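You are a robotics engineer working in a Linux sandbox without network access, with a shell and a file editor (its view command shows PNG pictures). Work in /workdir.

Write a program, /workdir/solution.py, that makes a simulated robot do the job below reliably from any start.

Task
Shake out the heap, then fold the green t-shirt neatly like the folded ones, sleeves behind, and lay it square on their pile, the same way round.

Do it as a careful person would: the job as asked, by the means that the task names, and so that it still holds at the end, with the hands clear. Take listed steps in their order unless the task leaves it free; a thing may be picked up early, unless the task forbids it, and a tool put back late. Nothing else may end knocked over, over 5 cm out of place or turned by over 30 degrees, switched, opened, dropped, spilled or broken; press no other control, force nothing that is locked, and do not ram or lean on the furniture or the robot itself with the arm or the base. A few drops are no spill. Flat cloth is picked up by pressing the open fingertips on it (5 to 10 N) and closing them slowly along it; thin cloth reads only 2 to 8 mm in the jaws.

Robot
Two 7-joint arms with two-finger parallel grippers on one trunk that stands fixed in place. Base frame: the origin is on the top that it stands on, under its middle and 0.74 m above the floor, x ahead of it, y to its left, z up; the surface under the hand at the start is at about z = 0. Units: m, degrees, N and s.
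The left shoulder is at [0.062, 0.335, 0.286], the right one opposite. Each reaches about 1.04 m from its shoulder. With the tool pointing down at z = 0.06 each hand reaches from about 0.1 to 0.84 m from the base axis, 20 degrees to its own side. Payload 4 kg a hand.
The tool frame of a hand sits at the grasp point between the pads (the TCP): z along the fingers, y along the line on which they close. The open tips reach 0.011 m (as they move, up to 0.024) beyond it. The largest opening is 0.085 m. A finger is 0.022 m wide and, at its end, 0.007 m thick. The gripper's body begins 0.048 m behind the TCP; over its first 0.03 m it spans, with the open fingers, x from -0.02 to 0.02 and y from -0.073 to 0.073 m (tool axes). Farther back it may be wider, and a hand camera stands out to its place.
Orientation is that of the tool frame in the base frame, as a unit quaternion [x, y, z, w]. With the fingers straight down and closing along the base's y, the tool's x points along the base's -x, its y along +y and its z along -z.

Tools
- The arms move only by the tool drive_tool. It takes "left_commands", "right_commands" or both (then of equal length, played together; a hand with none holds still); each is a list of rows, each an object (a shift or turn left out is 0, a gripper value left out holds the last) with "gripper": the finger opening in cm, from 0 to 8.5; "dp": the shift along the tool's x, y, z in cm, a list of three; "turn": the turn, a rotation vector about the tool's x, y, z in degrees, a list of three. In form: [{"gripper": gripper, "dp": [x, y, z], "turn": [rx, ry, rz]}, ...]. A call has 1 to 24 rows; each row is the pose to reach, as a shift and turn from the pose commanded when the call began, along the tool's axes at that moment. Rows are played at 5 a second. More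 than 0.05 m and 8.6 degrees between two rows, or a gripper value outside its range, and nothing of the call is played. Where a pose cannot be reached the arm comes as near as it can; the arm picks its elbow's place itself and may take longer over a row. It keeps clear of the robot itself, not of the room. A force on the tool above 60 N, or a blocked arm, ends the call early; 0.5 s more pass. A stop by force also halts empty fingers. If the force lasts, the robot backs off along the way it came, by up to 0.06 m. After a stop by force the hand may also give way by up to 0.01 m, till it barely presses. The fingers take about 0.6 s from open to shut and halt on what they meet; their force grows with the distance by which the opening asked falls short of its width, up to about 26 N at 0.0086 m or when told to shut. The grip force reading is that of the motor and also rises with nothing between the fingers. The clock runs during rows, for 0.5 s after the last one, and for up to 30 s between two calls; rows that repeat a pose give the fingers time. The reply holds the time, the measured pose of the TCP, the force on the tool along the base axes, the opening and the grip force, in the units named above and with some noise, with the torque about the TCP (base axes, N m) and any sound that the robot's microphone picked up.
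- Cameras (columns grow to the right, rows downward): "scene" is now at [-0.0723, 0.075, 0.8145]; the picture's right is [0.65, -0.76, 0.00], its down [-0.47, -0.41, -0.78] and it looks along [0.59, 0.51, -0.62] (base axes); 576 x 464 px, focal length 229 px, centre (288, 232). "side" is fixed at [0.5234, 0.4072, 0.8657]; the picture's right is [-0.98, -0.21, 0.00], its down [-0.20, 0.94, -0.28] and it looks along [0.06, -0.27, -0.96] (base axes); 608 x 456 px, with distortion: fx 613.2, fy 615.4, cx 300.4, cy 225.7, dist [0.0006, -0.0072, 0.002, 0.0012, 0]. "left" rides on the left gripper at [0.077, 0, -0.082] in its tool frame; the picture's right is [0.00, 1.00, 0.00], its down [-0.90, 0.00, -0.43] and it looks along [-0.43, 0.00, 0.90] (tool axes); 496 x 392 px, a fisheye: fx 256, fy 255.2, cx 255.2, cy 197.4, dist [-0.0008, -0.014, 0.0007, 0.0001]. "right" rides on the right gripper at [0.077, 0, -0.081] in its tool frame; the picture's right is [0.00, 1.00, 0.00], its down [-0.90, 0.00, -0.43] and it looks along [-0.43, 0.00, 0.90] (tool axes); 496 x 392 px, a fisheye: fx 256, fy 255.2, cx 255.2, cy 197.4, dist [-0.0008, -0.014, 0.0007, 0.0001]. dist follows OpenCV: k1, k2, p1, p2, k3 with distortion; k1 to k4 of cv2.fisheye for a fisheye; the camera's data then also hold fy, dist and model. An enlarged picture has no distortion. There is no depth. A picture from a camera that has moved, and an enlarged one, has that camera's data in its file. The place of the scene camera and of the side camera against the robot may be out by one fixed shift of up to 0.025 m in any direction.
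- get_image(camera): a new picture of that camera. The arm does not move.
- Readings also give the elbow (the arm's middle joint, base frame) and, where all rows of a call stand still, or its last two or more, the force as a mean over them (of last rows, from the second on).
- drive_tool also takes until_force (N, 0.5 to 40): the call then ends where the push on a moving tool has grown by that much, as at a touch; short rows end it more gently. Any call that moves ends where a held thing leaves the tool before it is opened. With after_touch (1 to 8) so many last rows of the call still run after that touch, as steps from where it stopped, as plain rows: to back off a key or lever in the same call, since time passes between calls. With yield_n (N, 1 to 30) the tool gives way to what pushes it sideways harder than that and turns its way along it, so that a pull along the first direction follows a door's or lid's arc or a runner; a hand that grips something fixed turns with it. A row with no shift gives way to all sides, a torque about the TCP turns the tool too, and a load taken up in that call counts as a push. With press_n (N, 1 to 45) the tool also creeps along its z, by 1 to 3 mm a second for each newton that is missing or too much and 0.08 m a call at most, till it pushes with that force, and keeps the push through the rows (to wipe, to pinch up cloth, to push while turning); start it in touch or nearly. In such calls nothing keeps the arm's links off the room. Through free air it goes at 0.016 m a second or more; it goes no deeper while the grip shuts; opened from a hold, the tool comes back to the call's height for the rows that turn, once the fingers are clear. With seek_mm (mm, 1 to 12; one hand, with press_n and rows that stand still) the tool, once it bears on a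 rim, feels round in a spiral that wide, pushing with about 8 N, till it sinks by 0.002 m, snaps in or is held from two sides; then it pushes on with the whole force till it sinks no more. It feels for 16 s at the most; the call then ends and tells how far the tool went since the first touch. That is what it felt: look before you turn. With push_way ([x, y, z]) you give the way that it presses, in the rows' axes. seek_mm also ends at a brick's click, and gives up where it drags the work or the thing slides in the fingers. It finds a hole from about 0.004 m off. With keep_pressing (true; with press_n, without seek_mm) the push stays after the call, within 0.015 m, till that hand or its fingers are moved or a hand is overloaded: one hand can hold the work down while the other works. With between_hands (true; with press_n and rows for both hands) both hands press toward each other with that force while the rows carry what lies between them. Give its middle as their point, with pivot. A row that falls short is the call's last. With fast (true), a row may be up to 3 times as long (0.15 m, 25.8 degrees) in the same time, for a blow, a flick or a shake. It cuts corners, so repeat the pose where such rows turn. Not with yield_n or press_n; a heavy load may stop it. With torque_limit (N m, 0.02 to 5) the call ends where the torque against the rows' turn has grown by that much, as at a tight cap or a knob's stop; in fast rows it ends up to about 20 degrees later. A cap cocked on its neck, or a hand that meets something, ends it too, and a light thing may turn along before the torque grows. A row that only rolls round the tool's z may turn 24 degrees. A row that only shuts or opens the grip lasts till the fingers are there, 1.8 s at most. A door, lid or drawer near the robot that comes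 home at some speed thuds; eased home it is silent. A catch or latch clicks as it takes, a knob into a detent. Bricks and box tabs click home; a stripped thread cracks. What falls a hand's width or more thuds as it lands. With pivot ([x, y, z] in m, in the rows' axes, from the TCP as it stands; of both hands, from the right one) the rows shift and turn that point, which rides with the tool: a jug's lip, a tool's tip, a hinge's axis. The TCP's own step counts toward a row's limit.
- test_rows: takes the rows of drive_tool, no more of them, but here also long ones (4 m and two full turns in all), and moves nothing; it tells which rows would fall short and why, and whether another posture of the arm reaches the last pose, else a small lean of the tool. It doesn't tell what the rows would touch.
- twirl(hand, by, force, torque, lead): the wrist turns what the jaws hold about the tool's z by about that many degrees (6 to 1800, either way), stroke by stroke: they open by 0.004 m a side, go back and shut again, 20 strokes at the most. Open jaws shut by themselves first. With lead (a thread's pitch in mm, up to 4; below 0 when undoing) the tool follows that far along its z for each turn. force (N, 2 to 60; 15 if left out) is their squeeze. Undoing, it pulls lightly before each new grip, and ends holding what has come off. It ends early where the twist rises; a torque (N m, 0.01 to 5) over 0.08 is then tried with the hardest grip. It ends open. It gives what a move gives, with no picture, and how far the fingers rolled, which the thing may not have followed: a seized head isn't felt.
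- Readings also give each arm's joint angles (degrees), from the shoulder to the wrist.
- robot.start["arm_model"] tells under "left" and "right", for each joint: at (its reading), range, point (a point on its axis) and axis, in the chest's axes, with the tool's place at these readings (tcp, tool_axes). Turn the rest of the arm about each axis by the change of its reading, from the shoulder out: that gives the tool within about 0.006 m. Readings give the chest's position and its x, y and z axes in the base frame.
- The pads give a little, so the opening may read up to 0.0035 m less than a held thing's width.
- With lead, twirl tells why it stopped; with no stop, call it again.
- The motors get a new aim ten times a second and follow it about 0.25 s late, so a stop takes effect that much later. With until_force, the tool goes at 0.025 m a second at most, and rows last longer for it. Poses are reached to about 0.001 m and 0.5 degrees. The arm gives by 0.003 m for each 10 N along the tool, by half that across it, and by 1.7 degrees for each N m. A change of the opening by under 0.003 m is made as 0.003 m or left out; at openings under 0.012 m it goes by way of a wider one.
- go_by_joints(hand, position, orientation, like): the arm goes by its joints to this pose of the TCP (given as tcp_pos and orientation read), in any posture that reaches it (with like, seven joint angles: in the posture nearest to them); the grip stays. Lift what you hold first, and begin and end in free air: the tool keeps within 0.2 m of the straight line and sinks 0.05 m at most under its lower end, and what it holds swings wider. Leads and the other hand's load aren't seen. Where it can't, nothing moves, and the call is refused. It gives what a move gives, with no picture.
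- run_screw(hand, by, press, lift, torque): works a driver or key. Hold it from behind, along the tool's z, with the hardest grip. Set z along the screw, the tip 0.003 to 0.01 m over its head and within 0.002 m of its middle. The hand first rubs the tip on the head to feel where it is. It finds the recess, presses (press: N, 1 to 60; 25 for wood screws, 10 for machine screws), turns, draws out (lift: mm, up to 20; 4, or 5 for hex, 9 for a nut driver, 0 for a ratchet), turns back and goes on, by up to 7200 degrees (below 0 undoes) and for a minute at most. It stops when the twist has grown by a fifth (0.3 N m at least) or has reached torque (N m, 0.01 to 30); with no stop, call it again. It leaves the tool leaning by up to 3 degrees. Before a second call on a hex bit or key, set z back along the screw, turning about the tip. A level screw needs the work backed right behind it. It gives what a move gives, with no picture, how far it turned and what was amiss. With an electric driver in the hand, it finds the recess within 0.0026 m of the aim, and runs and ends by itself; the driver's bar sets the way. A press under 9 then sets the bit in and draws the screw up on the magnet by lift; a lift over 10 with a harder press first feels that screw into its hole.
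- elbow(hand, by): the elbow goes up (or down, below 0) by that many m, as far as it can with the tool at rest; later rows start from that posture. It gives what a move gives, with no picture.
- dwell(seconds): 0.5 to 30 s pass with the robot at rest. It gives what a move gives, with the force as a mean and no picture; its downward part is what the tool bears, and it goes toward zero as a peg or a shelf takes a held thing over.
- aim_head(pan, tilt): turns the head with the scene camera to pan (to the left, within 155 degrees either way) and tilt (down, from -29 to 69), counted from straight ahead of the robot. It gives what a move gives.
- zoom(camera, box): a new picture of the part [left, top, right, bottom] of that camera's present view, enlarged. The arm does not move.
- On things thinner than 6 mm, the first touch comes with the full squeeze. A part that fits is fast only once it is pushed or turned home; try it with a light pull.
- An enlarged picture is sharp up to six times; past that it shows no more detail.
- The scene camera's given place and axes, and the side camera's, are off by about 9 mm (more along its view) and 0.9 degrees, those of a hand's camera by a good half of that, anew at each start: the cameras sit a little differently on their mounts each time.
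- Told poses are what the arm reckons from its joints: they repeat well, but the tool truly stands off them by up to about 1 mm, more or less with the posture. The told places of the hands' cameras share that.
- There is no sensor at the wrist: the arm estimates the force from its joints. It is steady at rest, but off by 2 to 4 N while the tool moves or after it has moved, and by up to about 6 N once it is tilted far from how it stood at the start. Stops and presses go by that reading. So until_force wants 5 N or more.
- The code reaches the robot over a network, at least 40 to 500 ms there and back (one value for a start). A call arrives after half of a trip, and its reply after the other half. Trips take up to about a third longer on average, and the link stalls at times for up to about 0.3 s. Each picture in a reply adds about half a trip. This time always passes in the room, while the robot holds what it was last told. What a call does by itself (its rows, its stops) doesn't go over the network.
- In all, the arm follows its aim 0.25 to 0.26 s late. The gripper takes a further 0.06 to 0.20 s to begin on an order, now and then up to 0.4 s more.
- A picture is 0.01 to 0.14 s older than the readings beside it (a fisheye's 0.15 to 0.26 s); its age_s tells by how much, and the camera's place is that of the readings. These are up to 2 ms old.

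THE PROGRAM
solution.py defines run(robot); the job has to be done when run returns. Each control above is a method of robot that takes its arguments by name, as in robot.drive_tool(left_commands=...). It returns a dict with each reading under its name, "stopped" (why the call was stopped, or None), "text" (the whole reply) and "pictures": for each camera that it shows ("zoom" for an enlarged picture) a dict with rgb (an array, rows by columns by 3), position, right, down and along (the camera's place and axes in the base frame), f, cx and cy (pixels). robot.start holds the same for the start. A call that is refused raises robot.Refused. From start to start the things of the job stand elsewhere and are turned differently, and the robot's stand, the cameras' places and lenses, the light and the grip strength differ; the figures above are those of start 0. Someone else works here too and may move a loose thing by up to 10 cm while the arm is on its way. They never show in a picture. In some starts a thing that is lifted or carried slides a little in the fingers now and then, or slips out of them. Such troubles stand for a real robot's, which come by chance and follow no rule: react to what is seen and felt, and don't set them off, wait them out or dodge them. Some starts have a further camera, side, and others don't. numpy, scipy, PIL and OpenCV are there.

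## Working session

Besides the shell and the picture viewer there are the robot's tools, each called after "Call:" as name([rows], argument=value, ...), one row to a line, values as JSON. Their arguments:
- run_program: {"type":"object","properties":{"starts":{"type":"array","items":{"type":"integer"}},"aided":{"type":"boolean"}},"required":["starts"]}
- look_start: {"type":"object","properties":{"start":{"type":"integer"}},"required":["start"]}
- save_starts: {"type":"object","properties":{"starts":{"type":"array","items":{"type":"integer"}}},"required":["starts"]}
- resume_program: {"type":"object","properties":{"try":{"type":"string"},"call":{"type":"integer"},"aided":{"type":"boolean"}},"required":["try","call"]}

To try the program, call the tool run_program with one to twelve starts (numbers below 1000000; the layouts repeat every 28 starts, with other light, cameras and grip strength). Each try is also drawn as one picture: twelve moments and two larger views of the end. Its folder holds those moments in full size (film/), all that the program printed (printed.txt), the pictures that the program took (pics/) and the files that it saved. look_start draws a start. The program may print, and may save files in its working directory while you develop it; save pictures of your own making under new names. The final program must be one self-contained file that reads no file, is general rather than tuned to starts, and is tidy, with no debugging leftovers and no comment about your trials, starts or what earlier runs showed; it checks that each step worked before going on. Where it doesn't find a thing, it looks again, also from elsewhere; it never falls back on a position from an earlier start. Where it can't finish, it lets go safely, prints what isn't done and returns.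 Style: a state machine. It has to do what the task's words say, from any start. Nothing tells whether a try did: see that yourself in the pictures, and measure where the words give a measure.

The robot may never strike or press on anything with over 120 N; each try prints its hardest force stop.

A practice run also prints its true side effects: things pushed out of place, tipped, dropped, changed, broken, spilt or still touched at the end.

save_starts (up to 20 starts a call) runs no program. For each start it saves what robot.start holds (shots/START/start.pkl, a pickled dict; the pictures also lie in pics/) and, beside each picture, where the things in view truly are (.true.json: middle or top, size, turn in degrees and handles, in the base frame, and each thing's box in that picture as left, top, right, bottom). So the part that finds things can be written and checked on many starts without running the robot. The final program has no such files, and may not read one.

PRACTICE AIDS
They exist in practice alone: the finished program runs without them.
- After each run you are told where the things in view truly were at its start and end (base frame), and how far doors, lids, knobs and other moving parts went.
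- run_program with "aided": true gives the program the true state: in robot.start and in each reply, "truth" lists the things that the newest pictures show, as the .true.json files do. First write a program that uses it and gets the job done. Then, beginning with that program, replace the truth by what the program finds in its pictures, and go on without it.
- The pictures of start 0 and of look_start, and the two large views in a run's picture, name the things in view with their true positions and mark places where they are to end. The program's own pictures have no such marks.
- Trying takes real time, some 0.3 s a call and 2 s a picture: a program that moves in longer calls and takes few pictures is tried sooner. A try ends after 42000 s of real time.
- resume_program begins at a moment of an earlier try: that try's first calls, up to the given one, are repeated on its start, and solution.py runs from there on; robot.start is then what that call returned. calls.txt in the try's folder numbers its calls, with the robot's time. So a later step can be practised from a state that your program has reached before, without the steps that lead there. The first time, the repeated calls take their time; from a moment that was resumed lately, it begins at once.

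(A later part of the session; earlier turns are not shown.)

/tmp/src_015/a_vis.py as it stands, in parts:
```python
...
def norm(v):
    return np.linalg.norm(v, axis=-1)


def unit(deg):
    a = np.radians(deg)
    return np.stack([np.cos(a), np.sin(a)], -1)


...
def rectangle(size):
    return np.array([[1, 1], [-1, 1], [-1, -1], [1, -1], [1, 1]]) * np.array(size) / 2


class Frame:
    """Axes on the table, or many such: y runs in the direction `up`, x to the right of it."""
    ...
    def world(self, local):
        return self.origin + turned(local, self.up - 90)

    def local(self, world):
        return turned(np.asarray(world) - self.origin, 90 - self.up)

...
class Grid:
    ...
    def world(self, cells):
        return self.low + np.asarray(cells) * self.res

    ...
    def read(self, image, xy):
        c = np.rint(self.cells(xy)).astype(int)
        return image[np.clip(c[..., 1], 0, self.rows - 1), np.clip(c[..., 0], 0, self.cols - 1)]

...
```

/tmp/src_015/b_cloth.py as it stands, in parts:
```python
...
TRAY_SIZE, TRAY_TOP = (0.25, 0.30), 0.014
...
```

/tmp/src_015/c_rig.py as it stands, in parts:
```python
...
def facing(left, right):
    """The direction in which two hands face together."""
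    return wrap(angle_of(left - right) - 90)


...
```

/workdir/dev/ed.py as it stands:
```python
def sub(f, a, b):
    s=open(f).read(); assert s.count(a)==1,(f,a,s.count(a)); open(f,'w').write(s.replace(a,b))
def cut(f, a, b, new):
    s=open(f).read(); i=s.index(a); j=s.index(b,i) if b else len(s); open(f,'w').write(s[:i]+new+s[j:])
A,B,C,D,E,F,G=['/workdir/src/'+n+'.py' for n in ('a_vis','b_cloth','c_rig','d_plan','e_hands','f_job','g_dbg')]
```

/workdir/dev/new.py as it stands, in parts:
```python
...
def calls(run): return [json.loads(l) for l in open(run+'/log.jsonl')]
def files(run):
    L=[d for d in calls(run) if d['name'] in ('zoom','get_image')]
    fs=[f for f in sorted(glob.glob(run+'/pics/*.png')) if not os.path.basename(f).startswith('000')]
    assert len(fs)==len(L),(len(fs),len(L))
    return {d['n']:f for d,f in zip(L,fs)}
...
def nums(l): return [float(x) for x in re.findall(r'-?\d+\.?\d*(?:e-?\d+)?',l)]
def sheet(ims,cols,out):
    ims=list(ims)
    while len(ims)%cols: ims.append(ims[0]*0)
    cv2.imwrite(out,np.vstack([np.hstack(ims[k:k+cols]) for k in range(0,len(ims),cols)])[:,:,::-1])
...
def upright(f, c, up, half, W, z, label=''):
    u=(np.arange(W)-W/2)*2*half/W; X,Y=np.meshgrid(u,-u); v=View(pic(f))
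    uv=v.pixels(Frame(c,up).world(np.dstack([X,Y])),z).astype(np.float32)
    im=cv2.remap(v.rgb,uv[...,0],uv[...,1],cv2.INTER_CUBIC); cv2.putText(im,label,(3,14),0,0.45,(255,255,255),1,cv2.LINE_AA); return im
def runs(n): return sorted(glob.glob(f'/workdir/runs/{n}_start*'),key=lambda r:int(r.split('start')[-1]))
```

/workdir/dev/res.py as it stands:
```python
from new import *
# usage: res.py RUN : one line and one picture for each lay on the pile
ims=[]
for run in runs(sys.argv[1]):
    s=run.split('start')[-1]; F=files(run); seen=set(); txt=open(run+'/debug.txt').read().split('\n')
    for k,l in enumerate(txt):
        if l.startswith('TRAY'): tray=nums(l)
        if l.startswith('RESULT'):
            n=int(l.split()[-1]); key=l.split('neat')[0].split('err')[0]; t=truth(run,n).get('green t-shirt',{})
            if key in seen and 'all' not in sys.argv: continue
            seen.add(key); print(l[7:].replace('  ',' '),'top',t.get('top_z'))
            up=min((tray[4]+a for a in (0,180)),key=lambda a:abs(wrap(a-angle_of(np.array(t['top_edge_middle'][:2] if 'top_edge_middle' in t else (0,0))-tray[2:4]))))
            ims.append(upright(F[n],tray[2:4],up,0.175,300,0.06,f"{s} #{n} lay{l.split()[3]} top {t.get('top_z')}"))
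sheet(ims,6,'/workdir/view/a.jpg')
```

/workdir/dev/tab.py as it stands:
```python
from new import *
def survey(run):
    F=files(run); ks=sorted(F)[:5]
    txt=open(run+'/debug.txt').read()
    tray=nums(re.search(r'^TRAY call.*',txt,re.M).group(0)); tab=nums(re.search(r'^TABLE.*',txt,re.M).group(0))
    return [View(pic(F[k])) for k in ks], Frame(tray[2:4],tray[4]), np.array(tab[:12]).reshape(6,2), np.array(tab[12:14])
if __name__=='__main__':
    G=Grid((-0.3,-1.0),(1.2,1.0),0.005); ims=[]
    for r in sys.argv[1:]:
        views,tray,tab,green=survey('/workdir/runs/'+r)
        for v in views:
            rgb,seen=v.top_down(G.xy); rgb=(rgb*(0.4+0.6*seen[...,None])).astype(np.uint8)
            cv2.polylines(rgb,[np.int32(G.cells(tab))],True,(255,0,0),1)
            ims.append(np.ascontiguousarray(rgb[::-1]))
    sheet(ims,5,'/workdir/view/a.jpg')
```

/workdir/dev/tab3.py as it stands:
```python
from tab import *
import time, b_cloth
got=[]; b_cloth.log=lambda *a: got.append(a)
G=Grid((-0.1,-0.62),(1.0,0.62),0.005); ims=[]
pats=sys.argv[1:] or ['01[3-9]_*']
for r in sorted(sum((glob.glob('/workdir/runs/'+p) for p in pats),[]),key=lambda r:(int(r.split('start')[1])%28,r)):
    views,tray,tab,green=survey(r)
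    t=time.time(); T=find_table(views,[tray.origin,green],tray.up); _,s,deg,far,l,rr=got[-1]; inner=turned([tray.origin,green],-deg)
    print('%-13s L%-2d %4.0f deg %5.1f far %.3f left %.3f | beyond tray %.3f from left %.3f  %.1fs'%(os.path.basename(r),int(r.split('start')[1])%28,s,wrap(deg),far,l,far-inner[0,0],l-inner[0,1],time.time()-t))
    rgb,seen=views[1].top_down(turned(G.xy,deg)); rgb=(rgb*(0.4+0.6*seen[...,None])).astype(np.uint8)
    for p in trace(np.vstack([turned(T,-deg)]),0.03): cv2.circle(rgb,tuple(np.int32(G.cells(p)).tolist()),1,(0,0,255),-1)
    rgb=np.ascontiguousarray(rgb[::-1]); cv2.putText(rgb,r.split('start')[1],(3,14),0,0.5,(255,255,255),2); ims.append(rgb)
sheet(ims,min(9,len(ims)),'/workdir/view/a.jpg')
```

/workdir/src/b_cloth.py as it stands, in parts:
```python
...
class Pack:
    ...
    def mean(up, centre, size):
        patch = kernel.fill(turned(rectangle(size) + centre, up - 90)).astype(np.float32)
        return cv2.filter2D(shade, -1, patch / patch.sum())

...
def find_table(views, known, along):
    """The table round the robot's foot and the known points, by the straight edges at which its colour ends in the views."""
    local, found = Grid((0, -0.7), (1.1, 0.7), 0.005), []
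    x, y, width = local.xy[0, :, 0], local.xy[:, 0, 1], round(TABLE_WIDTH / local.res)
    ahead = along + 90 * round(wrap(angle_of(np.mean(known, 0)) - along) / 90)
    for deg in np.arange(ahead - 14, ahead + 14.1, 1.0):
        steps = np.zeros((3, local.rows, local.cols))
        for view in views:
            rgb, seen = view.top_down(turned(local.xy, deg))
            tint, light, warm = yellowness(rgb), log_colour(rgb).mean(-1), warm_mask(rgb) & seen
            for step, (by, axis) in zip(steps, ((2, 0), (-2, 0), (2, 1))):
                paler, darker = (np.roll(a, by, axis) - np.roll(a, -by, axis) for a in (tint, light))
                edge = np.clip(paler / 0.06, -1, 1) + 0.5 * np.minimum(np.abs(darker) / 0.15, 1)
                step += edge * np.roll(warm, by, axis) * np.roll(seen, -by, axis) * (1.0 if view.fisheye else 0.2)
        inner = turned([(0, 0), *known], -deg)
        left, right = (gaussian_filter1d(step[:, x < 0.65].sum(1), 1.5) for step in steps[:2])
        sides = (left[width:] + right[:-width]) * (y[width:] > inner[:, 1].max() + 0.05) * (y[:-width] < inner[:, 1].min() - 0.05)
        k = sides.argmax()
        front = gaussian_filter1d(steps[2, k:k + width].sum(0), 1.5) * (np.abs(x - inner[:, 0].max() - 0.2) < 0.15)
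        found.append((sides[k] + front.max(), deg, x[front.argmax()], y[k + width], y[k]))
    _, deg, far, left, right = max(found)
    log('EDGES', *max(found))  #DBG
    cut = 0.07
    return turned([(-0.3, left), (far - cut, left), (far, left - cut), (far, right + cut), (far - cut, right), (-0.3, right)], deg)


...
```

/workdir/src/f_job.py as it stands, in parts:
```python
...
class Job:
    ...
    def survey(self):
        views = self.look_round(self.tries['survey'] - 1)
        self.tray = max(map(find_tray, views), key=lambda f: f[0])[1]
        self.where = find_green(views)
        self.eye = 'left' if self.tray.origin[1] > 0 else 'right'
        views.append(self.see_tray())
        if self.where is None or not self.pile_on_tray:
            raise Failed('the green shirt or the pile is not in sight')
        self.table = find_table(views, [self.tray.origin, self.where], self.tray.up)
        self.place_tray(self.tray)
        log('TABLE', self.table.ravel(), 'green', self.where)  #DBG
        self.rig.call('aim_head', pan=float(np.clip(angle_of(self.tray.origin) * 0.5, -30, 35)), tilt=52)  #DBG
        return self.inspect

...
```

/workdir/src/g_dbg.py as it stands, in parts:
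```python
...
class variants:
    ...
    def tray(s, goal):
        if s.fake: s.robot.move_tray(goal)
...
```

```bash
cd /workdir && python3 - <<'EOF'
import sys; sys.path.insert(0,'dev')
from ed import *
sub(B,"(y[width:] > inner[:, 1].max() + 0.05) * (y[:-width] < inner[:, 1].min() - 0.05)","(y[width:] > inner[:, 1].max()) * (y[:-width] < inner[:, 1].min())")
sub(B,"(np.abs(x - inner[:, 0].max() - 0.2) < 0.15)","(np.abs(x - inner[:, 0].max() - 0.15) < 0.15)")
sub(F,"find_table(views, [self.tray.origin, self.where], self.tray.up)","find_table(views, [*self.tray.world(0.95 * rectangle(TRAY_SIZE)), self.where], self.tray.up)")
sub('dev/tab3.py',"find_table(views,[tray.origin,green],tray.up)","find_table(views,[*tray.world(0.95 * rectangle(TRAY_SIZE)),green],tray.up)")
EOF
python3 dev/tab3.py | awk '{print $1,$2,$5,$7,$9,$13,$16}' | column -c 200
for s in 119 118 124 114 121; do echo == $s; grep -B22 -A0 'FAILED fold_hem' runs/015_start$s/debug.txt | grep -E 'pinch|FAILED|^ +[lr] |#' | cut -c1-190 | tail -$([ $s = 124 ] && echo 30 || echo 12); done
```

```text
== 119
  #86 drive_tool real 8 clock 263.4  {'fast': False}
        l 3 [0.2049, 0.0528, 0.0854] F [2.3, 0.4, 0.0] w 0.044 0.0 [23, 25, -29, 138, -21, 11, -84]
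        r 3 [0.1202, -0.0745, 0.0848] F [-0.6, 3.2, 1.2] w 0.043 0.1 [59, 28, -22, 125, 13, 41, -35]
  #87 get_image real 3 clock None  
  #88 get_image real 3 clock None  
  #89 drive_tool real 37 clock 267.0  {'until_force': 12}
        l 5 [0.2051, 0.0511, 0.0356] F [1.9, 1.1, 0.7] w 0.044 0.0 [24, 36, -29, 140, -21, -2, -82]
        r 5 [0.1204, -0.0733, 0.0351] F [-1.0, 1.7, 0.4] w 0.043 0.0 [62, 35, -18, 127, 18, 32, -38]
  #90 drive_tool real 121 clock 270.4  {'press_n': 7}
        l 4 [0.2042, 0.0484, 0.0278] F [1.9, 3.4, 5.5] w 0.0 33.6 [25, 38, -29, 140, -21, -3, -82]
        r 4 [0.1203, -0.0742, 0.0296] F [0.9, 2.5, 5.8] w 0.002 41.8 [63, 36, -17, 127, 18, 31, -39]
FAILED fold_hem the left hand holds no cloth 
== 118
  #96 drive_tool real 6 clock 292.1  {'fast': False}
        l 3 [0.2342, 0.0703, 0.0848] F [0.5, -1.0, 3.1] w 0.048 0.1 [18, 26, -25, 134, -22, 18, -70]
        r 3 [0.1479, -0.0553, 0.084] F [0.1, 0.8, 1.1] w 0.048 0.1 [53, 27, -25, 126, 19, 37, -43]
  #97 get_image real 3 clock None  
  #98 get_image real 3 clock None  
  #99 drive_tool real 17 clock 296.4  {'until_force': 12}
        l 5 [0.234, 0.07, 0.0363] F [0.9, 0.0, 1.8] w 0.048 0.0 [18, 36, -26, 136, -22, 6, -68]
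        r 5 [0.149, -0.0563, 0.0342] F [-0.3, -0.4, 1.2] w 0.048 0.0 [58, 34, -19, 128, 25, 27, -48]
  #100 drive_tool real 68 clock 299.5  {'press_n': 7}
        l 4 [0.2332, 0.067, 0.0278] F [2.3, -1.2, 6.6] w 0.0 27.8 [18, 38, -26, 137, -22, 4, -68]
        r 4 [0.149, -0.0563, 0.0291] F [2.7, -0.1, 6.9] w 0.003 34.5 [59, 35, -18, 128, 26, 26, -49]
FAILED fold_hem the left hand holds no cloth 
== 124
        l 0 [0.1552, -0.1474, 0.1934] F [-2.3, -0.2, 1.5] w 0.085 0.1 [87, 26, 3, 96, 12, 52, -51]
  #111 drive_tool real 5 clock 328.3  {'fast': False}
        l 3 [0.1555, -0.1471, 0.0842] F [-1.2, -0.7, 0.6] w 0.048 0.0 [88, 36, 4, 103, 14, 35, -56]
        r 3 [0.2696, -0.2516, 0.0852] F [-1.0, 0.6, 1.0] w 0.048 0.1 [-19, 25, -25, 136, -9, 31, -36]
  #112 get_image real 2 clock None  
  #113 get_image real 1 clock None  
  #114 drive_tool real 18 clock 331.0  {'until_force': 12}
        l 5 [0.1562, -0.1476, 0.0354] F [0.3, -1.5, 2.3] w 0.048 0.1 [89, 41, 6, 105, 15, 27, -58]
        r 5 [0.2707, -0.2531, 0.036] F [-0.6, 1.4, 1.4] w 0.048 0.1 [-15, 34, -21, 138, -7, 19, -36]
  #115 drive_tool real 47 clock 333.1  {'press_n': 7}
        l 4 [0.1569, -0.1484, 0.0308] F [-1.5, -0.4, 5.4] w 0.002 32.9 [89, 42, 6, 105, 15, 27, -58]
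        r 4 [0.2688, -0.2506, 0.0291] F [-0.5, 0.8, 0.6] w 0.0 26.0 [-15, 36, -21, 139, -7, 17, -36]
FAILED fold_hem the right hand holds no cloth 
pinch {'left': array([  0.158,  -0.157,   0.011, -38.866,  11.378,  -5.005,   0.053]), 'right': array([  0.263,  -0.252,   0.013, -38.866, -11.98 ,  13.82 ,   0.053])} 0.018
  #121 go_by_joints real 14 clock 354.4  
        r 0 [0.2678, -0.2584, 0.1926] F [0.7, -0.1, 1.1] w 0.085 0.2 [-23, 7, -24, 127, -12, 58, -32]
  #122 go_by_joints real 17 clock 360.4  
        l 0 [0.1532, -0.1546, 0.193] F [-0.2, -1.4, -0.3] w 0.085 0.1 [87, 27, 2, 94, 12, 53, -53]
  #123 drive_tool real 3 clock 361.5  {'fast': False}
        l 3 [0.1531, -0.1557, 0.0851] F [-1.8, -1.8, 1.4] w 0.053 0.1 [88, 36, 4, 102, 14, 36, -58]
        r 3 [0.2675, -0.2575, 0.0856] F [-1.7, 0.7, -0.3] w 0.053 0.1 [-19, 25, -24, 136, -8, 32, -35]
  #124 get_image real 2 clock None  
  #125 get_image real 1 clock None  
  #126 drive_tool real 15 clock 364.3  {'until_force': 12}
        l 6 [0.1532, -0.1547, 0.0353] F [-1.4, -0.1, 1.0] w 0.053 0.2 [89, 42, 5, 104, 15, 28, -60]
        r 6 [0.2678, -0.2582, 0.0357] F [-0.2, 1.3, 2.3] w 0.053 0.0 [-16, 34, -21, 138, -6, 20, -35]
  #127 drive_tool real 53 clock 366.6  {'press_n': 7}
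        l 4 [0.1547, -0.1558, 0.0291] F [-2.3, 0.6, 7.7] w 0.003 33.4 [88, 42, 5, 103, 15, 28, -59]
        r 4 [0.2669, -0.2566, 0.0298] F [-0.5, 1.5, 0.9] w 0.0 25.9 [-16, 36, -21, 139, -6, 18, -35]
FAILED fold_hem the right hand holds no cloth 
== 114
  #93 drive_tool real 6 clock 268.6  {'fast': False}
        l 3 [0.203, -0.0133, 0.0839] F [1.3, -0.3, 3.3] w 0.043 0.0 [67, 27, -6, 121, 18, 30, -51]
        r 3 [0.3106, -0.0971, 0.0853] F [0.8, -0.2, -1.4] w 0.043 0.0 [11, 30, -20, 122, -14, 32, -55]
  #94 get_image real 2 clock None  
  #95 get_image real 3 clock None  
  #96 drive_tool real 27 clock 271.6  {'until_force': 12}
        l 5 [0.2034, -0.0136, 0.0345] F [2.1, -0.3, 4.7] w 0.043 0.0 [71, 34, -2, 123, 22, 21, -55]
        r 5 [0.3124, -0.0975, 0.0354] F [2.0, 1.7, -0.5] w 0.043 0.1 [11, 38, -20, 123, -14, 24, -53]
  #97 drive_tool real 97 clock 274.6  {'press_n': 7}
        l 4 [0.2045, -0.014, 0.0282] F [1.5, 0.2, 6.5] w 0.0 25.3 [71, 35, -1, 123, 22, 20, -55]
        r 4 [0.3107, -0.0945, 0.0271] F [2.6, -1.2, 8.3] w 0.002 30.6 [12, 39, -20, 124, -14, 22, -53]
FAILED fold_hem the left hand holds no cloth 
== 121
  #84 drive_tool real 7 clock 219.6  {'fast': False}
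        l 3 [0.2283, 0.0633, 0.0849] F [-1.0, -1.9, 0.3] w 0.043 0.0 [17, 26, -29, 136, -19, 15, -78]
        r 3 [0.151, -0.0528, 0.0838] F [-1.2, -0.2, 1.8] w 0.043 0.1 [64, 23, -14, 130, 18, 29, -40]
  #85 get_image real 2 clock None  
  #86 get_image real 2 clock None  
  #87 drive_tool real 24 clock 222.4  {'until_force': 12}
        l 6 [0.2279, 0.0614, 0.0354] F [-0.3, -1.4, 0.1] w 0.043 0.0 [20, 36, -27, 137, -19, 3, -76]
        r 6 [0.1514, -0.0519, 0.0342] F [-0.8, 1.2, 2.6] w 0.043 0.0 [69, 31, -7, 133, 24, 18, -45]
  #88 drive_tool real 101 clock 225.6  {'press_n': 7}
        l 4 [0.2277, 0.0582, 0.0277] F [-0.6, 1.1, 7.4] w 0.002 30.8 [21, 38, -27, 137, -19, 2, -76]
        r 4 [0.1515, -0.052, 0.0267] F [-1.4, 0.0, 6.8] w 0.0 22.6 [71, 32, -5, 133, 24, 16, -46]
FAILED fold_hem the right hand holds no cloth bash: column: command not found
```

```bash
cd /workdir && python3 dev/tab3.py | awk '{printf "%s %s %s %s %s | ", $1,$2,$5,$13,$16; if(NR%4==0) print ""}'
cat > dev/pin.py <<'EOF'
from new import *
# usage: pin.py RUN STATE : the look before each pinch of that state with the fingers' places, and whether it held
ims=[]
for run in runs(sys.argv[1]):
    s=run.split('start')[-1]; F=files(run); txt=open(run+'/debug.txt').read().split('\n'); look=state=None
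    for k,l in enumerate(txt):
        if l.startswith('STATE'): state=l.split()[1]
        if l.startswith('LOOK'): look=int(l.split()[3])
        if l.startswith('pinch') and state in sys.argv[2].split(','):
            P={h:np.array(nums(b)) for h,b in re.findall(r"'(left|right)': array\((.*?)\)",l)}
            j=next((j for j in range(k,len(txt)) if 'press_n' in txt[j] or txt[j].startswith('STATE')),None)
            if 'press_n' not in txt[j]: continue
            res={m.split()[0]:m for m in txt[j+1:j+3] if m.startswith('     ')}
            w={h:nums(res[h[0]].split(' w ')[1])[0] for h in P}
            if 'bad' in sys.argv and min(w.values())>0.001: continue
            c=np.mean([p[:2] for p in P.values()],0); W=260
            half=max(0.13,0.6*norm(np.ptp([p[:2] for p in P.values()],axis=0))+0.03)
            up=facing(P['left'][:2],P['right'][:2]) if len(P)>1 else 0
            im=upright(F[look],c,up,half,W,0.006,f'{s} #{look} '+' '.join('%.0f'%(1000*x) for x in w.values()))
            for h,p in P.items():
                for sg in (-1,1):
                    q=[Frame(c,up).local(p[:2]+sg*p[6]/2*unit(p[3]+90)+t*0.011*unit(p[3]))*[1,-1]*W/2/half+W/2 for t in (-1,1)]
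                    cv2.line(im,*[tuple(np.int32(a).tolist()) for a in q],(255,0,0) if w[h]<0.001 else (0,0,255),2)
            ims.append(im)
sheet(ims[:42],7,'/workdir/view/a.jpg')
EOF
python3 dev/pin.py 015 fold_hem
```

```text
013_start56 L0 45.6 0.161 0.198 | 014_start84 L0 45.6 0.160 0.188 | 013_start57 L1 -45.8 0.162 0.201 | 014_start85 L1 -46.2 0.164 0.203 | 
013_start58 L2 45.2 0.146 0.188 | 015_start114 L2 45.2 0.156 0.186 | 015_start115 L3 45.4 0.177 0.194 | 013_start60 L4 45.4 0.172 0.204 | 
015_start117 L5 45.6 0.176 0.187 | 013_start62 L6 -0.8 0.157 0.205 | 015_start118 L6 -0.6 0.152 0.207 | 013_start63 L7 -0.4 0.177 0.186 | 
014_start91 L7 -0.8 0.189 0.183 | 015_start119 L7 -0.4 0.179 0.184 | 015_start121 L9 -0.4 0.176 0.173 | 013_start66 L10 44.6 0.184 0.188 | 
014_start94 L10 45.0 0.179 0.197 | 015_start124 L12 -45.2 0.178 0.172 | 015_start125 L13 45.4 0.169 0.195 | 013_start70 L14 44.4 0.146 0.225 | 
013_start72 L16 -44.8 0.155 0.203 | 014_start100 L16 -46.0 0.160 0.199 | 015_start128 L16 -45.4 0.163 0.200 | 013_start73 L17 46.0 0.181 0.206 | 
013_start74 L18 0.4 0.184 0.209 | 014_start102 L18 0.4 0.184 0.225 | 015_start130 L18 -0.6 0.165 0.210 | 014_start104 L20 45.2 0.156 0.188 | 
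014_start105 L21 -1.2 0.171 0.217 | 015_start133 L21 -0.6 0.168 0.216 | 013_start78 L22 44.4 0.164 0.196 | 014_start106 L22 44.4 0.164 0.193 | 
015_start134 L22 44.8 0.187 0.209 | 014_start107 L23 45.0 0.175 0.219 | 014_start108 L24 46.0 0.154 0.214 | 014_start111 L27 -44.8 0.159 0.202 | 
```

View /workdir/view/a.jpg

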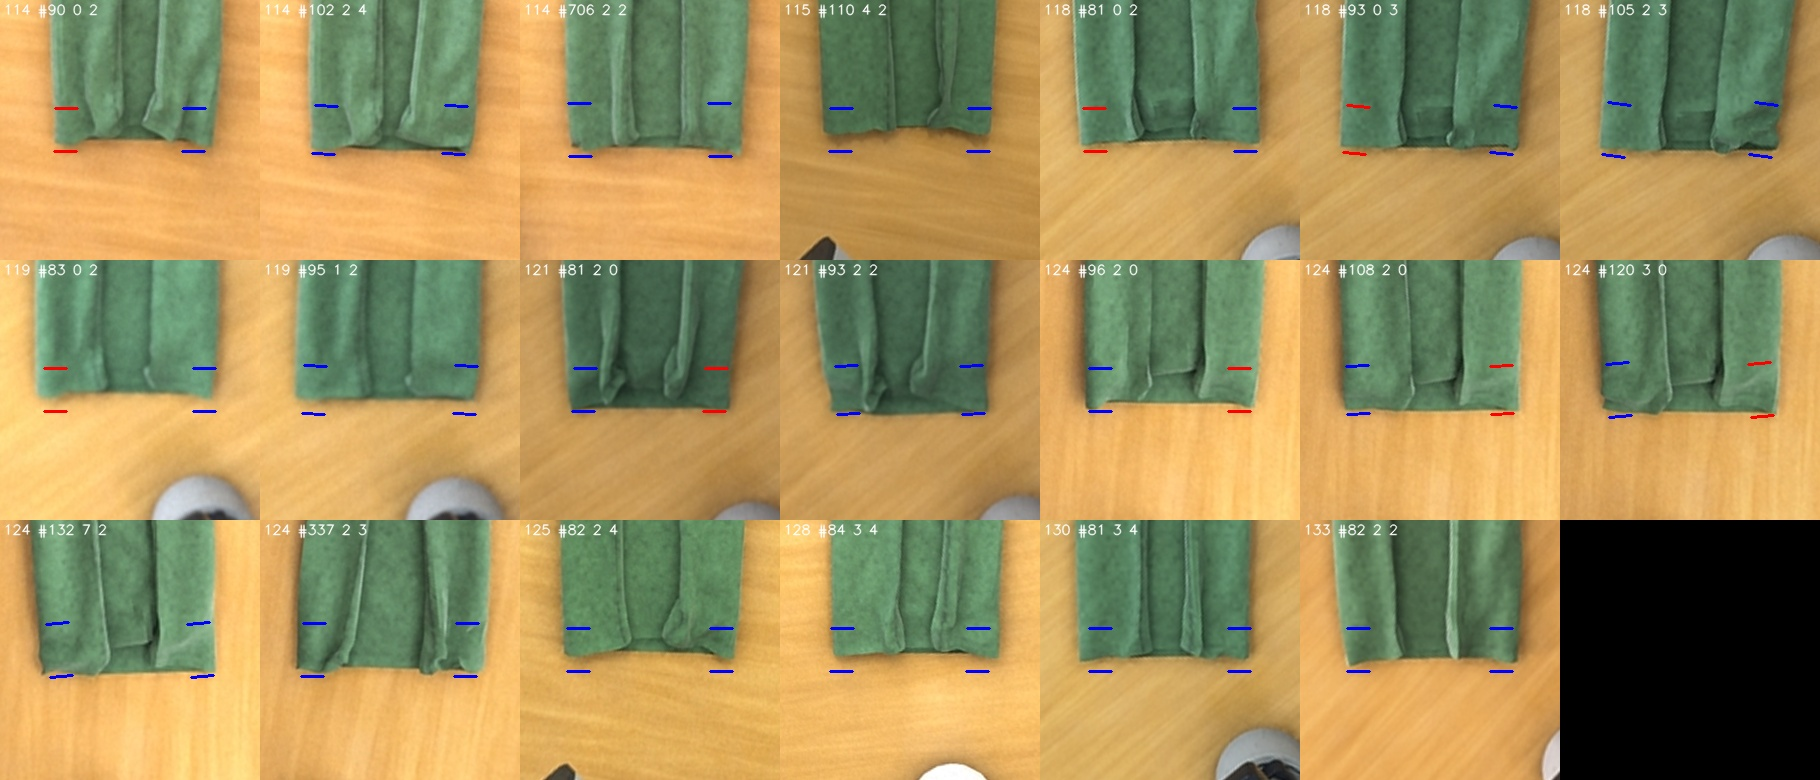

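```bash
cd /workdir && cat > dev/pstat.py <<'EOF'
from new import *
rows=[]
for run in sorted(glob.glob('/workdir/runs/01[0-9]_*')):
    s=os.path.basename(run); 
    if not os.path.exists(run+'/debug.txt'): continue
    txt=open(run+'/debug.txt').read().split('\n'); state=None; C={d['n']:d for d in calls(run)}
    for k,l in enumerate(txt):
        if l.startswith('STATE'): state=l.split()[1]
        if l.startswith('pinch'):
            P={h:np.array(nums(b)) for h,b in re.findall(r"'(left|right)': array\((.*?)\)",l)}
            j=next((j for j in range(k,len(txt)) if 'press_n' in txt[j] or txt[j].startswith('STATE')),None)
            if j is None or 'press_n' not in txt[j] or not P: continue
            n=int(txt[j].split()[0][1:]); r,b=C[n]['rep'],C[n-1]['rep']
            for h,p in P.items():
                if len(p)<7: continue
                R=Rot.from_quat(r[h+'_orientation']); Rb=Rot.from_quat(b[h+'_orientation'])
                rows.append(dict(run=s,n=n,state=state,h=h,w=r[h+'_grip_width'],op=p[6],close=float(p[4:6]@unit(p[3]+90)),edge=float(p[4:6]@unit(p[3])),
                  tilt=np.degrees(np.arcsin(R.apply([0,1,0])[2])),tilt0=np.degrees(np.arcsin(Rb.apply([0,1,0])[2])),
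                  z=(np.array(r[h+'_tcp_pos'])+0.024*R.apply([0,0,1]))[2],z0=(np.array(b[h+'_tcp_pos'])+0.024*Rb.apply([0,0,1]))[2],fz=r[h+'_force'][2],fz0=b[h+'_force'][2],ff=r[h+'_finger_force'],dt=r['clock']-b['clock'],j6=r[h+'_joint angles'][5]))
import pickle; pickle.dump(rows,open('/tmp/pstat.pkl','wb'))
if __name__=='__main__':
    for b in sorted({r['run'][:3] for r in rows}):
        print(b,{st:'%d/%d'%(sum(r['w']<0.001 for r in rows if r['run'][:3]==b and r['state']==st),sum(1 for r in rows if r['run'][:3]==b and r['state']==st)) for st in ('shake_out','spread','fold_side','fold_hem','draw_pack','stack','fetch')})
    for r in sorted([r for r in rows if r['state']=='fold_hem' and r['run'][:3]>='014'],key=lambda r:r['w']):
        print(r['run'][-7:],r['n'],r['h'][0],'w %.1f op %.0f close %4.1f edge %5.1f tilt %4.1f>%4.1f z %4.1f>%4.1f fz %4.1f>%4.1f ff %2.0f dt %.1f j6 %3.0f'%(r['w']*1e3,r['op']*1e3,r['close'],r['edge'],r['tilt0'],r['tilt'],r['z0']*1e3,r['z']*1e3,r['fz0'],r['fz'],r['ff'],r['dt'],r['j6']))
EOF
python3 dev/pstat.py
```

```text
013 {'shake_out': '0/30', 'spread': '0/38', 'fold_side': '0/48', 'fold_hem': '2/20', 'draw_pack': '0/12', 'stack': '0/32', 'fetch': '0/5'}
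014 {'shake_out': '1/60', 'spread': '0/54', 'fold_side': '4/59', 'fold_hem': '0/24', 'draw_pack': '0/16', 'stack': '0/22', 'fetch': '8/16'}
015 {'shake_out': '8/50', 'spread': '3/52', 'fold_side': '0/54', 'fold_hem': '8/40', 'draw_pack': '0/10', 'stack': '0/24', 'fetch': '1/14'}
tart114 97 l w 0.0 op 43 close  4.0 edge   6.0 tilt -4.0>-4.0 z 10.7> 4.4 fz  4.7> 6.5 ff 25 dt 3.0 j6  20
tart118 88 l w 0.0 op 43 close -4.0 edge -18.0 tilt  4.3> 4.2 z 12.6> 5.4 fz  2.4> 6.7 ff 25 dt 4.0 j6   4
tart118 100 l w 0.0 op 48 close -3.6 edge -18.0 tilt  3.5> 3.7 z 13.5> 5.0 fz  1.8> 6.6 ff 28 dt 3.1 j6   4
tart119 90 l w 0.0 op 43 close -4.0 edge -18.0 tilt  3.9> 3.9 z 12.8> 5.0 fz  0.7> 5.5 ff 34 dt 3.4 j6  -4
tart121 88 r w 0.0 op 43 close -4.0 edge  -0.0 tilt  3.7> 3.9 z 10.3> 2.8 fz  2.6> 6.8 ff 23 dt 3.2 j6  16
tart124 103 r w 0.0 op 43 close  4.0 edge -18.0 tilt -3.8>-3.8 z 12.4> 5.3 fz  0.8> 4.3 ff 26 dt 2.6 j6  16
tart124 115 r w 0.0 op 48 close  3.6 edge -18.0 tilt -3.4>-3.4 z 13.2> 6.3 fz  1.4> 0.6 ff 26 dt 2.1 j6  17
tart124 127 r w 0.0 op 53 close  3.2 edge -18.0 tilt -3.2>-3.2 z 12.9> 7.0 fz  2.3> 0.9 ff 26 dt 2.3 j6  18
tart119 102 l w 1.0 op 48 close -3.6 edge -18.0 tilt  3.4> 3.7 z 12.9> 6.0 fz  0.3> 4.4 ff 41 dt 2.8 j6  -4
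tart121 88 l w 1.5 op 43 close -4.0 edge -18.0 tilt  3.6> 3.5 z 12.6> 4.9 fz  0.1> 7.4 ff 31 dt 3.2 j6   2
tart124 103 l w 1.6 op 43 close  4.0 edge  12.0 tilt -3.9>-3.9 z 11.7> 4.7 fz  1.6> 4.9 ff 32 dt 2.6 j6  29
tart124 139 r w 1.6 op 53 close  3.2 edge -18.0 tilt -3.3>-3.4 z 12.2> 5.0 fz  0.2> 6.4 ff 33 dt 2.9 j6  17
tart124 344 l w 1.6 op 53 close  3.2 edge  18.0 tilt -2.9>-2.8 z 12.7> 6.3 fz  1.4> 4.9 ff 33 dt 2.8 j6  24
tart111 98 l w 1.7 op 43 close -4.0 edge  -6.0 tilt  3.9> 4.0 z 10.2> 4.6 fz  1.1> 6.8 ff 39 dt 2.6 j6  12
start91 261 l w 1.7 op 43 close -4.0 edge -18.0 tilt  3.7> 3.9 z 12.3> 6.0 fz  1.3> 4.4 ff 38 dt 3.1 j6   0
start91 261 r w 1.7 op 43 close -4.0 edge -12.0 tilt  4.2> 4.2 z 11.7> 5.1 fz  1.3> 7.3 ff 38 dt 3.1 j6  33
tart105 89 r w 1.9 op 43 close -4.0 edge  -6.0 tilt  4.2> 3.8 z 10.0> 5.0 fz  1.0> 5.8 ff 24 dt 3.2 j6  26
start85 94 l w 1.9 op 43 close  4.0 edge  12.0 tilt -4.0>-4.0 z 11.3> 4.6 fz  2.2> 7.2 ff 42 dt 2.8 j6  28
tart121 100 l w 1.9 op 48 close -3.6 edge -18.0 tilt  3.6> 3.7 z 12.6> 5.1 fz  1.0> 6.3 ff 30 dt 2.6 j6   3
tart133 89 l w 1.9 op 43 close -4.0 edge -18.0 tilt  4.1> 4.2 z 12.2> 4.1 fz -0.2> 5.6 ff 21 dt 2.7 j6  10
tart133 89 r w 1.9 op 43 close -4.0 edge  -6.0 tilt  3.7> 3.9 z 10.1> 4.2 fz  1.3> 6.3 ff 21 dt 2.7 j6  35
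tart111 98 r w 2.0 op 43 close -4.0 edge  18.0 tilt  4.0> 3.7 z 13.4> 7.3 fz  1.6> 6.0 ff 40 dt 2.6 j6  29
tart114 109 l w 2.0 op 48 close  3.6 edge   6.0 tilt -3.5>-4.0 z 10.0> 4.8 fz  2.7> 8.3 ff 31 dt 3.0 j6  18
tart114 713 l w 2.0 op 53 close  3.2 edge   0.0 tilt -3.2>-3.3 z 10.4> 5.9 fz  4.1> 6.4 ff 30 dt 3.0 j6  24
tart125 89 l w 2.0 op 43 close  4.0 edge   6.0 tilt -3.7>-3.8 z 10.6> 4.4 fz  2.2> 7.5 ff 44 dt 3.0 j6  28
tart118 88 r w 2.1 op 43 close -4.0 edge  -6.0 tilt  4.3> 4.2 z 10.6> 4.9 fz  2.7> 7.4 ff 35 dt 4.0 j6  28
tart118 112 l w 2.1 op 53 close -3.2 edge -18.0 tilt  3.1> 3.2 z 12.9> 6.3 fz  1.1> 6.1 ff 35 dt 3.1 j6   4
tart119 90 r w 2.1 op 43 close -4.0 edge -12.0 tilt  4.0> 3.9 z 11.7> 6.2 fz  0.4> 5.8 ff 42 dt 3.4 j6  31
tart119 102 r w 2.1 op 48 close -3.6 edge -12.0 tilt  3.3> 3.4 z 12.4> 5.8 fz  1.0> 7.0 ff 42 dt 2.8 j6  30
tart121 100 r w 2.3 op 48 close -3.6 edge   0.0 tilt  3.5> 3.6 z  9.5> 3.0 fz  0.7> 6.5 ff 31 dt 2.6 j6  17
tart124 115 l w 2.3 op 48 close  3.6 edge  12.0 tilt -3.8>-3.7 z 12.0> 7.4 fz  2.3> 5.4 ff 33 dt 2.1 j6  27
tart104 121 l w 2.4 op 43 close  4.0 edge   6.0 tilt -4.2>-4.0 z 10.3> 6.2 fz  0.2> 7.2 ff 30 dt 2.7 j6  25
tart104 121 r w 2.4 op 43 close  4.0 edge -12.0 tilt -3.6>-4.0 z 11.6> 5.0 fz  0.8> 7.4 ff 30 dt 2.7 j6  23
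tart105 89 l w 2.4 op 43 close -4.0 edge -18.0 tilt  3.9> 3.8 z 12.3> 5.6 fz  2.0> 6.4 ff 24 dt 3.2 j6   3
tart108 173 l w 2.4 op 43 close  4.0 edge   6.0 tilt -4.0>-4.0 z 10.0> 4.9 fz  3.2> 6.9 ff 44 dt 3.4 j6   7
start94 178 r w 2.4 op 43 close  4.0 edge   0.0 tilt -4.0>-4.0 z 10.1> 4.0 fz  0.8> 5.2 ff 29 dt 2.9 j6  16
tart114 97 r w 2.4 op 43 close  4.0 edge -18.0 tilt -3.7>-3.9 z 12.6> 4.3 fz -0.5> 8.3 ff 31 dt 3.0 j6  22
tart114 713 r w 2.4 op 53 close  3.2 edge -18.0 tilt -3.1>-3.3 z 11.7> 5.2 fz -0.2> 7.6 ff 31 dt 3.0 j6  18
tart115 117 r w 2.4 op 43 close  4.0 edge -12.0 tilt -4.2>-4.3 z 11.7> 4.6 fz  1.4> 6.3 ff 31 dt 3.2 j6  23
tart107 146 l w 2.5 op 43 close  4.0 edge  -0.0 tilt -3.7>-3.8 z  9.7> 5.2 fz  1.9> 6.3 ff 23 dt 2.4 j6  26
tart108 173 r w 2.7 op 43 close  4.0 edge -12.0 tilt -4.0>-4.1 z 12.0> 5.6 fz  0.9> 6.7 ff 44 dt 3.4 j6   4
tart124 344 r w 2.7 op 53 close  3.2 edge -12.0 tilt -3.5>-3.3 z 11.5> 4.3 fz  0.2> 7.9 ff 33 dt 2.8 j6  16
tart107 146 r w 2.8 op 43 close  4.0 edge -18.0 tilt -4.1>-4.1 z 12.9> 5.1 fz -1.3> 6.7 ff 23 dt 2.4 j6  17
tart102 89 r w 2.9 op 43 close -4.0 edge  -6.0 tilt  3.9> 4.2 z 10.1> 4.5 fz  1.8> 6.3 ff 20 dt 2.3 j6  25
start85 94 r w 2.9 op 43 close  4.0 edge -18.0 tilt -3.8>-4.2 z 12.3> 4.2 fz -1.3> 7.8 ff 43 dt 2.8 j6  16
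tart106 172 l w 3.0 op 53 close  3.2 edge  -0.0 tilt -3.2>-3.1 z 10.2> 5.4 fz  1.1> 6.6 ff 34 dt 6.4 j6  23
tart124 127 l w 3.1 op 53 close  3.2 edge  12.0 tilt -3.1>-2.9 z 11.9> 5.7 fz  1.0> 7.7 ff 33 dt 2.3 j6  28
tart100 97 l w 3.2 op 43 close -4.0 edge -12.0 tilt  4.1> 3.9 z 10.9> 4.9 fz  3.3> 7.2 ff 10 dt 6.2 j6  19
tart100 97 r w 3.2 op 43 close -4.0 edge  24.0 tilt  4.0> 4.0 z 14.0> 6.9 fz -0.7> 8.1 ff 35 dt 6.2 j6  30
tart118 100 r w 3.2 op 48 close -3.6 edge  -6.0 tilt  3.6> 3.8 z 10.4> 5.3 fz  1.2> 6.9 ff 34 dt 3.1 j6  27
tart118 112 r w 3.2 op 53 close -3.2 edge  -6.0 tilt  3.3> 3.3 z 10.7> 5.1 fz  2.1> 5.7 ff 34 dt 3.1 j6  27
tart128 91 l w 3.2 op 43 close -4.0 edge -18.0 tilt  3.8> 3.8 z 12.6> 5.9 fz -0.5> 6.4 ff 35 dt 3.0 j6  16
tart130 88 l w 3.2 op 43 close -4.0 edge -24.0 tilt  3.9> 3.9 z 14.0> 5.8 fz  1.5> 6.1 ff 26 dt 3.1 j6   1
tart115 117 l w 3.5 op 43 close  4.0 edge   6.0 tilt -4.1>-4.3 z  9.9> 3.7 fz -0.6> 6.6 ff 31 dt 3.2 j6  25
start84 274 r w 3.6 op 43 close  4.0 edge -12.0 tilt -4.0>-4.5 z 11.9> 5.0 fz  0.5> 7.6 ff 41 dt 3.0 j6  -1
tart114 109 r w 3.7 op 48 close  3.6 edge -18.0 tilt -3.6>-4.3 z 12.7> 5.1 fz -2.4> 6.7 ff 31 dt 3.0 j6  20
tart125 89 r w 4.0 op 43 close  4.0 edge -12.0 tilt -4.1>-4.3 z 12.2> 4.9 fz -0.2> 6.9 ff 44 dt 3.0 j6  22
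tart128 91 r w 4.0 op 43 close -4.0 edge  12.0 tilt  3.9> 4.3 z 11.9> 4.2 fz -0.6> 7.1 ff 35 dt 3.0 j6  33
tart102 89 l w 4.1 op 43 close -4.0 edge -18.0 tilt  4.1> 4.5 z 12.6> 6.5 fz -2.2> 6.7 ff 22 dt 2.3 j6  -1
start84 274 l w 4.4 op 43 close  4.0 edge   6.0 tilt -3.9>-4.3 z 11.0> 5.5 fz  2.7> 7.0 ff 41 dt 3.0 j6   4
tart130 88 r w 4.5 op 43 close -4.0 edge -12.0 tilt  4.1> 4.2 z 11.6> 5.2 fz -0.5> 6.4 ff 27 dt 3.1 j6  34
start94 178 l w 5.2 op 43 close  4.0 edge  12.0 tilt -3.6>-3.9 z 11.6> 4.4 fz  0.4> 7.5 ff 29 dt 2.9 j6  30
tart106 172 r w 6.1 op 53 close  3.2 edge -18.0 tilt -3.0>-3.6 z 12.4> 6.0 fz  0.8> 7.8 ff 15 dt 6.4 j6  28
tart124 139 l w 6.6 op 53 close  3.2 edge  12.0 tilt -3.3>-3.5 z 12.0> 4.9 fz  0.0> 7.3 ff  8 dt 2.9 j6  29
```

```bash
cd /workdir && for d in runs/01[45]_*; do echo -n "$(basename $d): "; grep -E '^(PACK|STATE (fold_hem|draw_pack|stack)|FAILED fold_hem|SHIRT)' $d/debug.txt | python3 -c "
import sys,re
out=[];L=None
for l in sys.stdin:
    if l.startswith('SHIRT'): L=l.split('len ')[1].split()[0]
    elif l.startswith('PACK'): out.append('%sx%s'%tuple(l.split('size ')[1].split()[:2]))
    elif l.startswith('FAILED'): out.append('X')
    else: out.append({'fold_hem':'H(%s)'%L,'draw_pack':'D','stack':'S'}[l.split()[1]])
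o=[x for k,x in enumerate(out) if not(k and 'x' in x and 'x' in out[k-1])]
print(' '.join(o))"; done; python3 dev/res.py 015 > /dev/null
```

```text
014_start100: H(0.437) 0.188x0.225 D 0.189x0.232 S
014_start102: H(0.44) 0.191x0.23 S 0.198x0.239
014_start104: H(0.434) 0.173x0.231 D 0.178x0.237 S 0.187x0.243
014_start105: H(0.443) 0.182x0.233 S 0.191x0.246
014_start106: H(0.441) 0.201x0.228 D 0.199x0.228
014_start107: H(0.436) 0.173x0.237 D 0.174x0.24 S 0.176x0.247
014_start108: H(0.436) 0.18x0.226 D 0.18x0.234 S 0.191x0.243
014_start111: H(0.439) 0.186x0.241 D 0.187x0.246 S 0.19x0.251
014_start84: H(0.427) 0.168x0.223 D 0.175x0.226 S 0.18x0.24
014_start85: H(0.446) 0.184x0.238 S 0.205x0.251
014_start91: H(0.442) 0.187x0.248 S 0.206x0.255
014_start94: H(0.435) 0.189x0.227 D 0.191x0.228 S 0.202x0.242
015_start114: H(0.451) X H(0.451) 0.175x0.227 D 0.178x0.231 S 0.169x0.25 H(0.447) 0.179x0.231 D 0.183x0.23 S 0.18x0.248
015_start115: H(0.43) 0.18x0.227 D 0.183x0.226 S 0.189x0.246
015_start117: 
015_start118: H(0.443) X H(0.443) X H(0.443) 0.179x0.229 S 0.197x0.243
015_start119: H(0.44) X H(0.44) 0.179x0.236 S 0.186x0.252
015_start121: H(0.439) X H(0.439) 0.186x0.236 S 0.194x0.249
015_start124: H(0.449) X H(0.449) X H(0.449) X H(0.449) 0.188x0.224 S 0.19x0.232 H(0.444) 0.182x0.233 S 0.18x0.248
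015_start125: H(0.443) 0.187x0.217 D 0.188x0.221 S 0.199x0.239
015_start128: H(0.432) 0.172x0.221 D 0.174x0.221 S 0.173x0.233
015_start130: H(0.44) 0.177x0.221 S 0.182x0.232
015_start133: H(0.444) 0.193x0.234 S 0.201x0.249
015_start134: 
```

View /workdir/view/a.jpg

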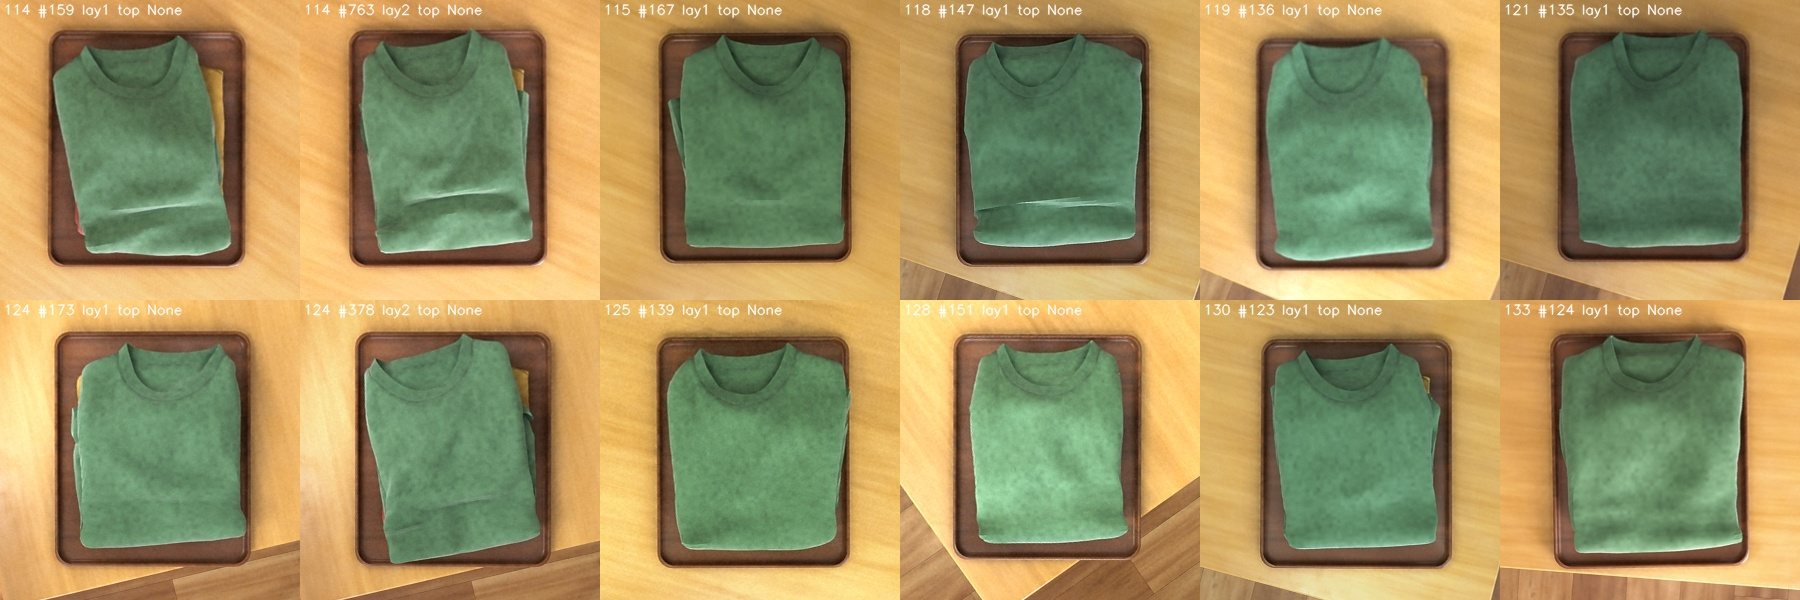

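```bash
cd /workdir && cat dev/packs2.py; python3 dev/packs2.py 015
```

```text
from new import *
ims=[]
for run in runs(sys.argv[1]):
    s=run.split('start')[-1]; F=files(run); txt=open(run+'/debug.txt').read().split('\n'); fresh=False
    for k,l in enumerate(txt):
        if l.startswith('STATE fold_hem'): fresh=True
        m=re.match(r'LOOK inspect_pack call (\d+)',l)
        if m and fresh and txt[k+1].startswith('PACK'):
            fresh=False; p=nums(txt[k+1]); fr=Frame(p[:2],p[2])
            im=upright(F[int(m.group(1))],fr.world((0,0.115)),fr.up,0.15,300,0.012,f"{s} {p[3]:.3f}x{p[4]:.3f} st {p[5]:.3f} n {p[6]:.3f}")
            for y in np.arange(0,0.26,0.02): cv2.line(im,(0,int(265-y*1000)),(8,int(265-y*1000)),(255,0,0) if abs(y-0.2)<1e-6 else (0,0,0),1)
            ims.append(im)
sheet(ims,6,'/workdir/view/a.jpg')
```

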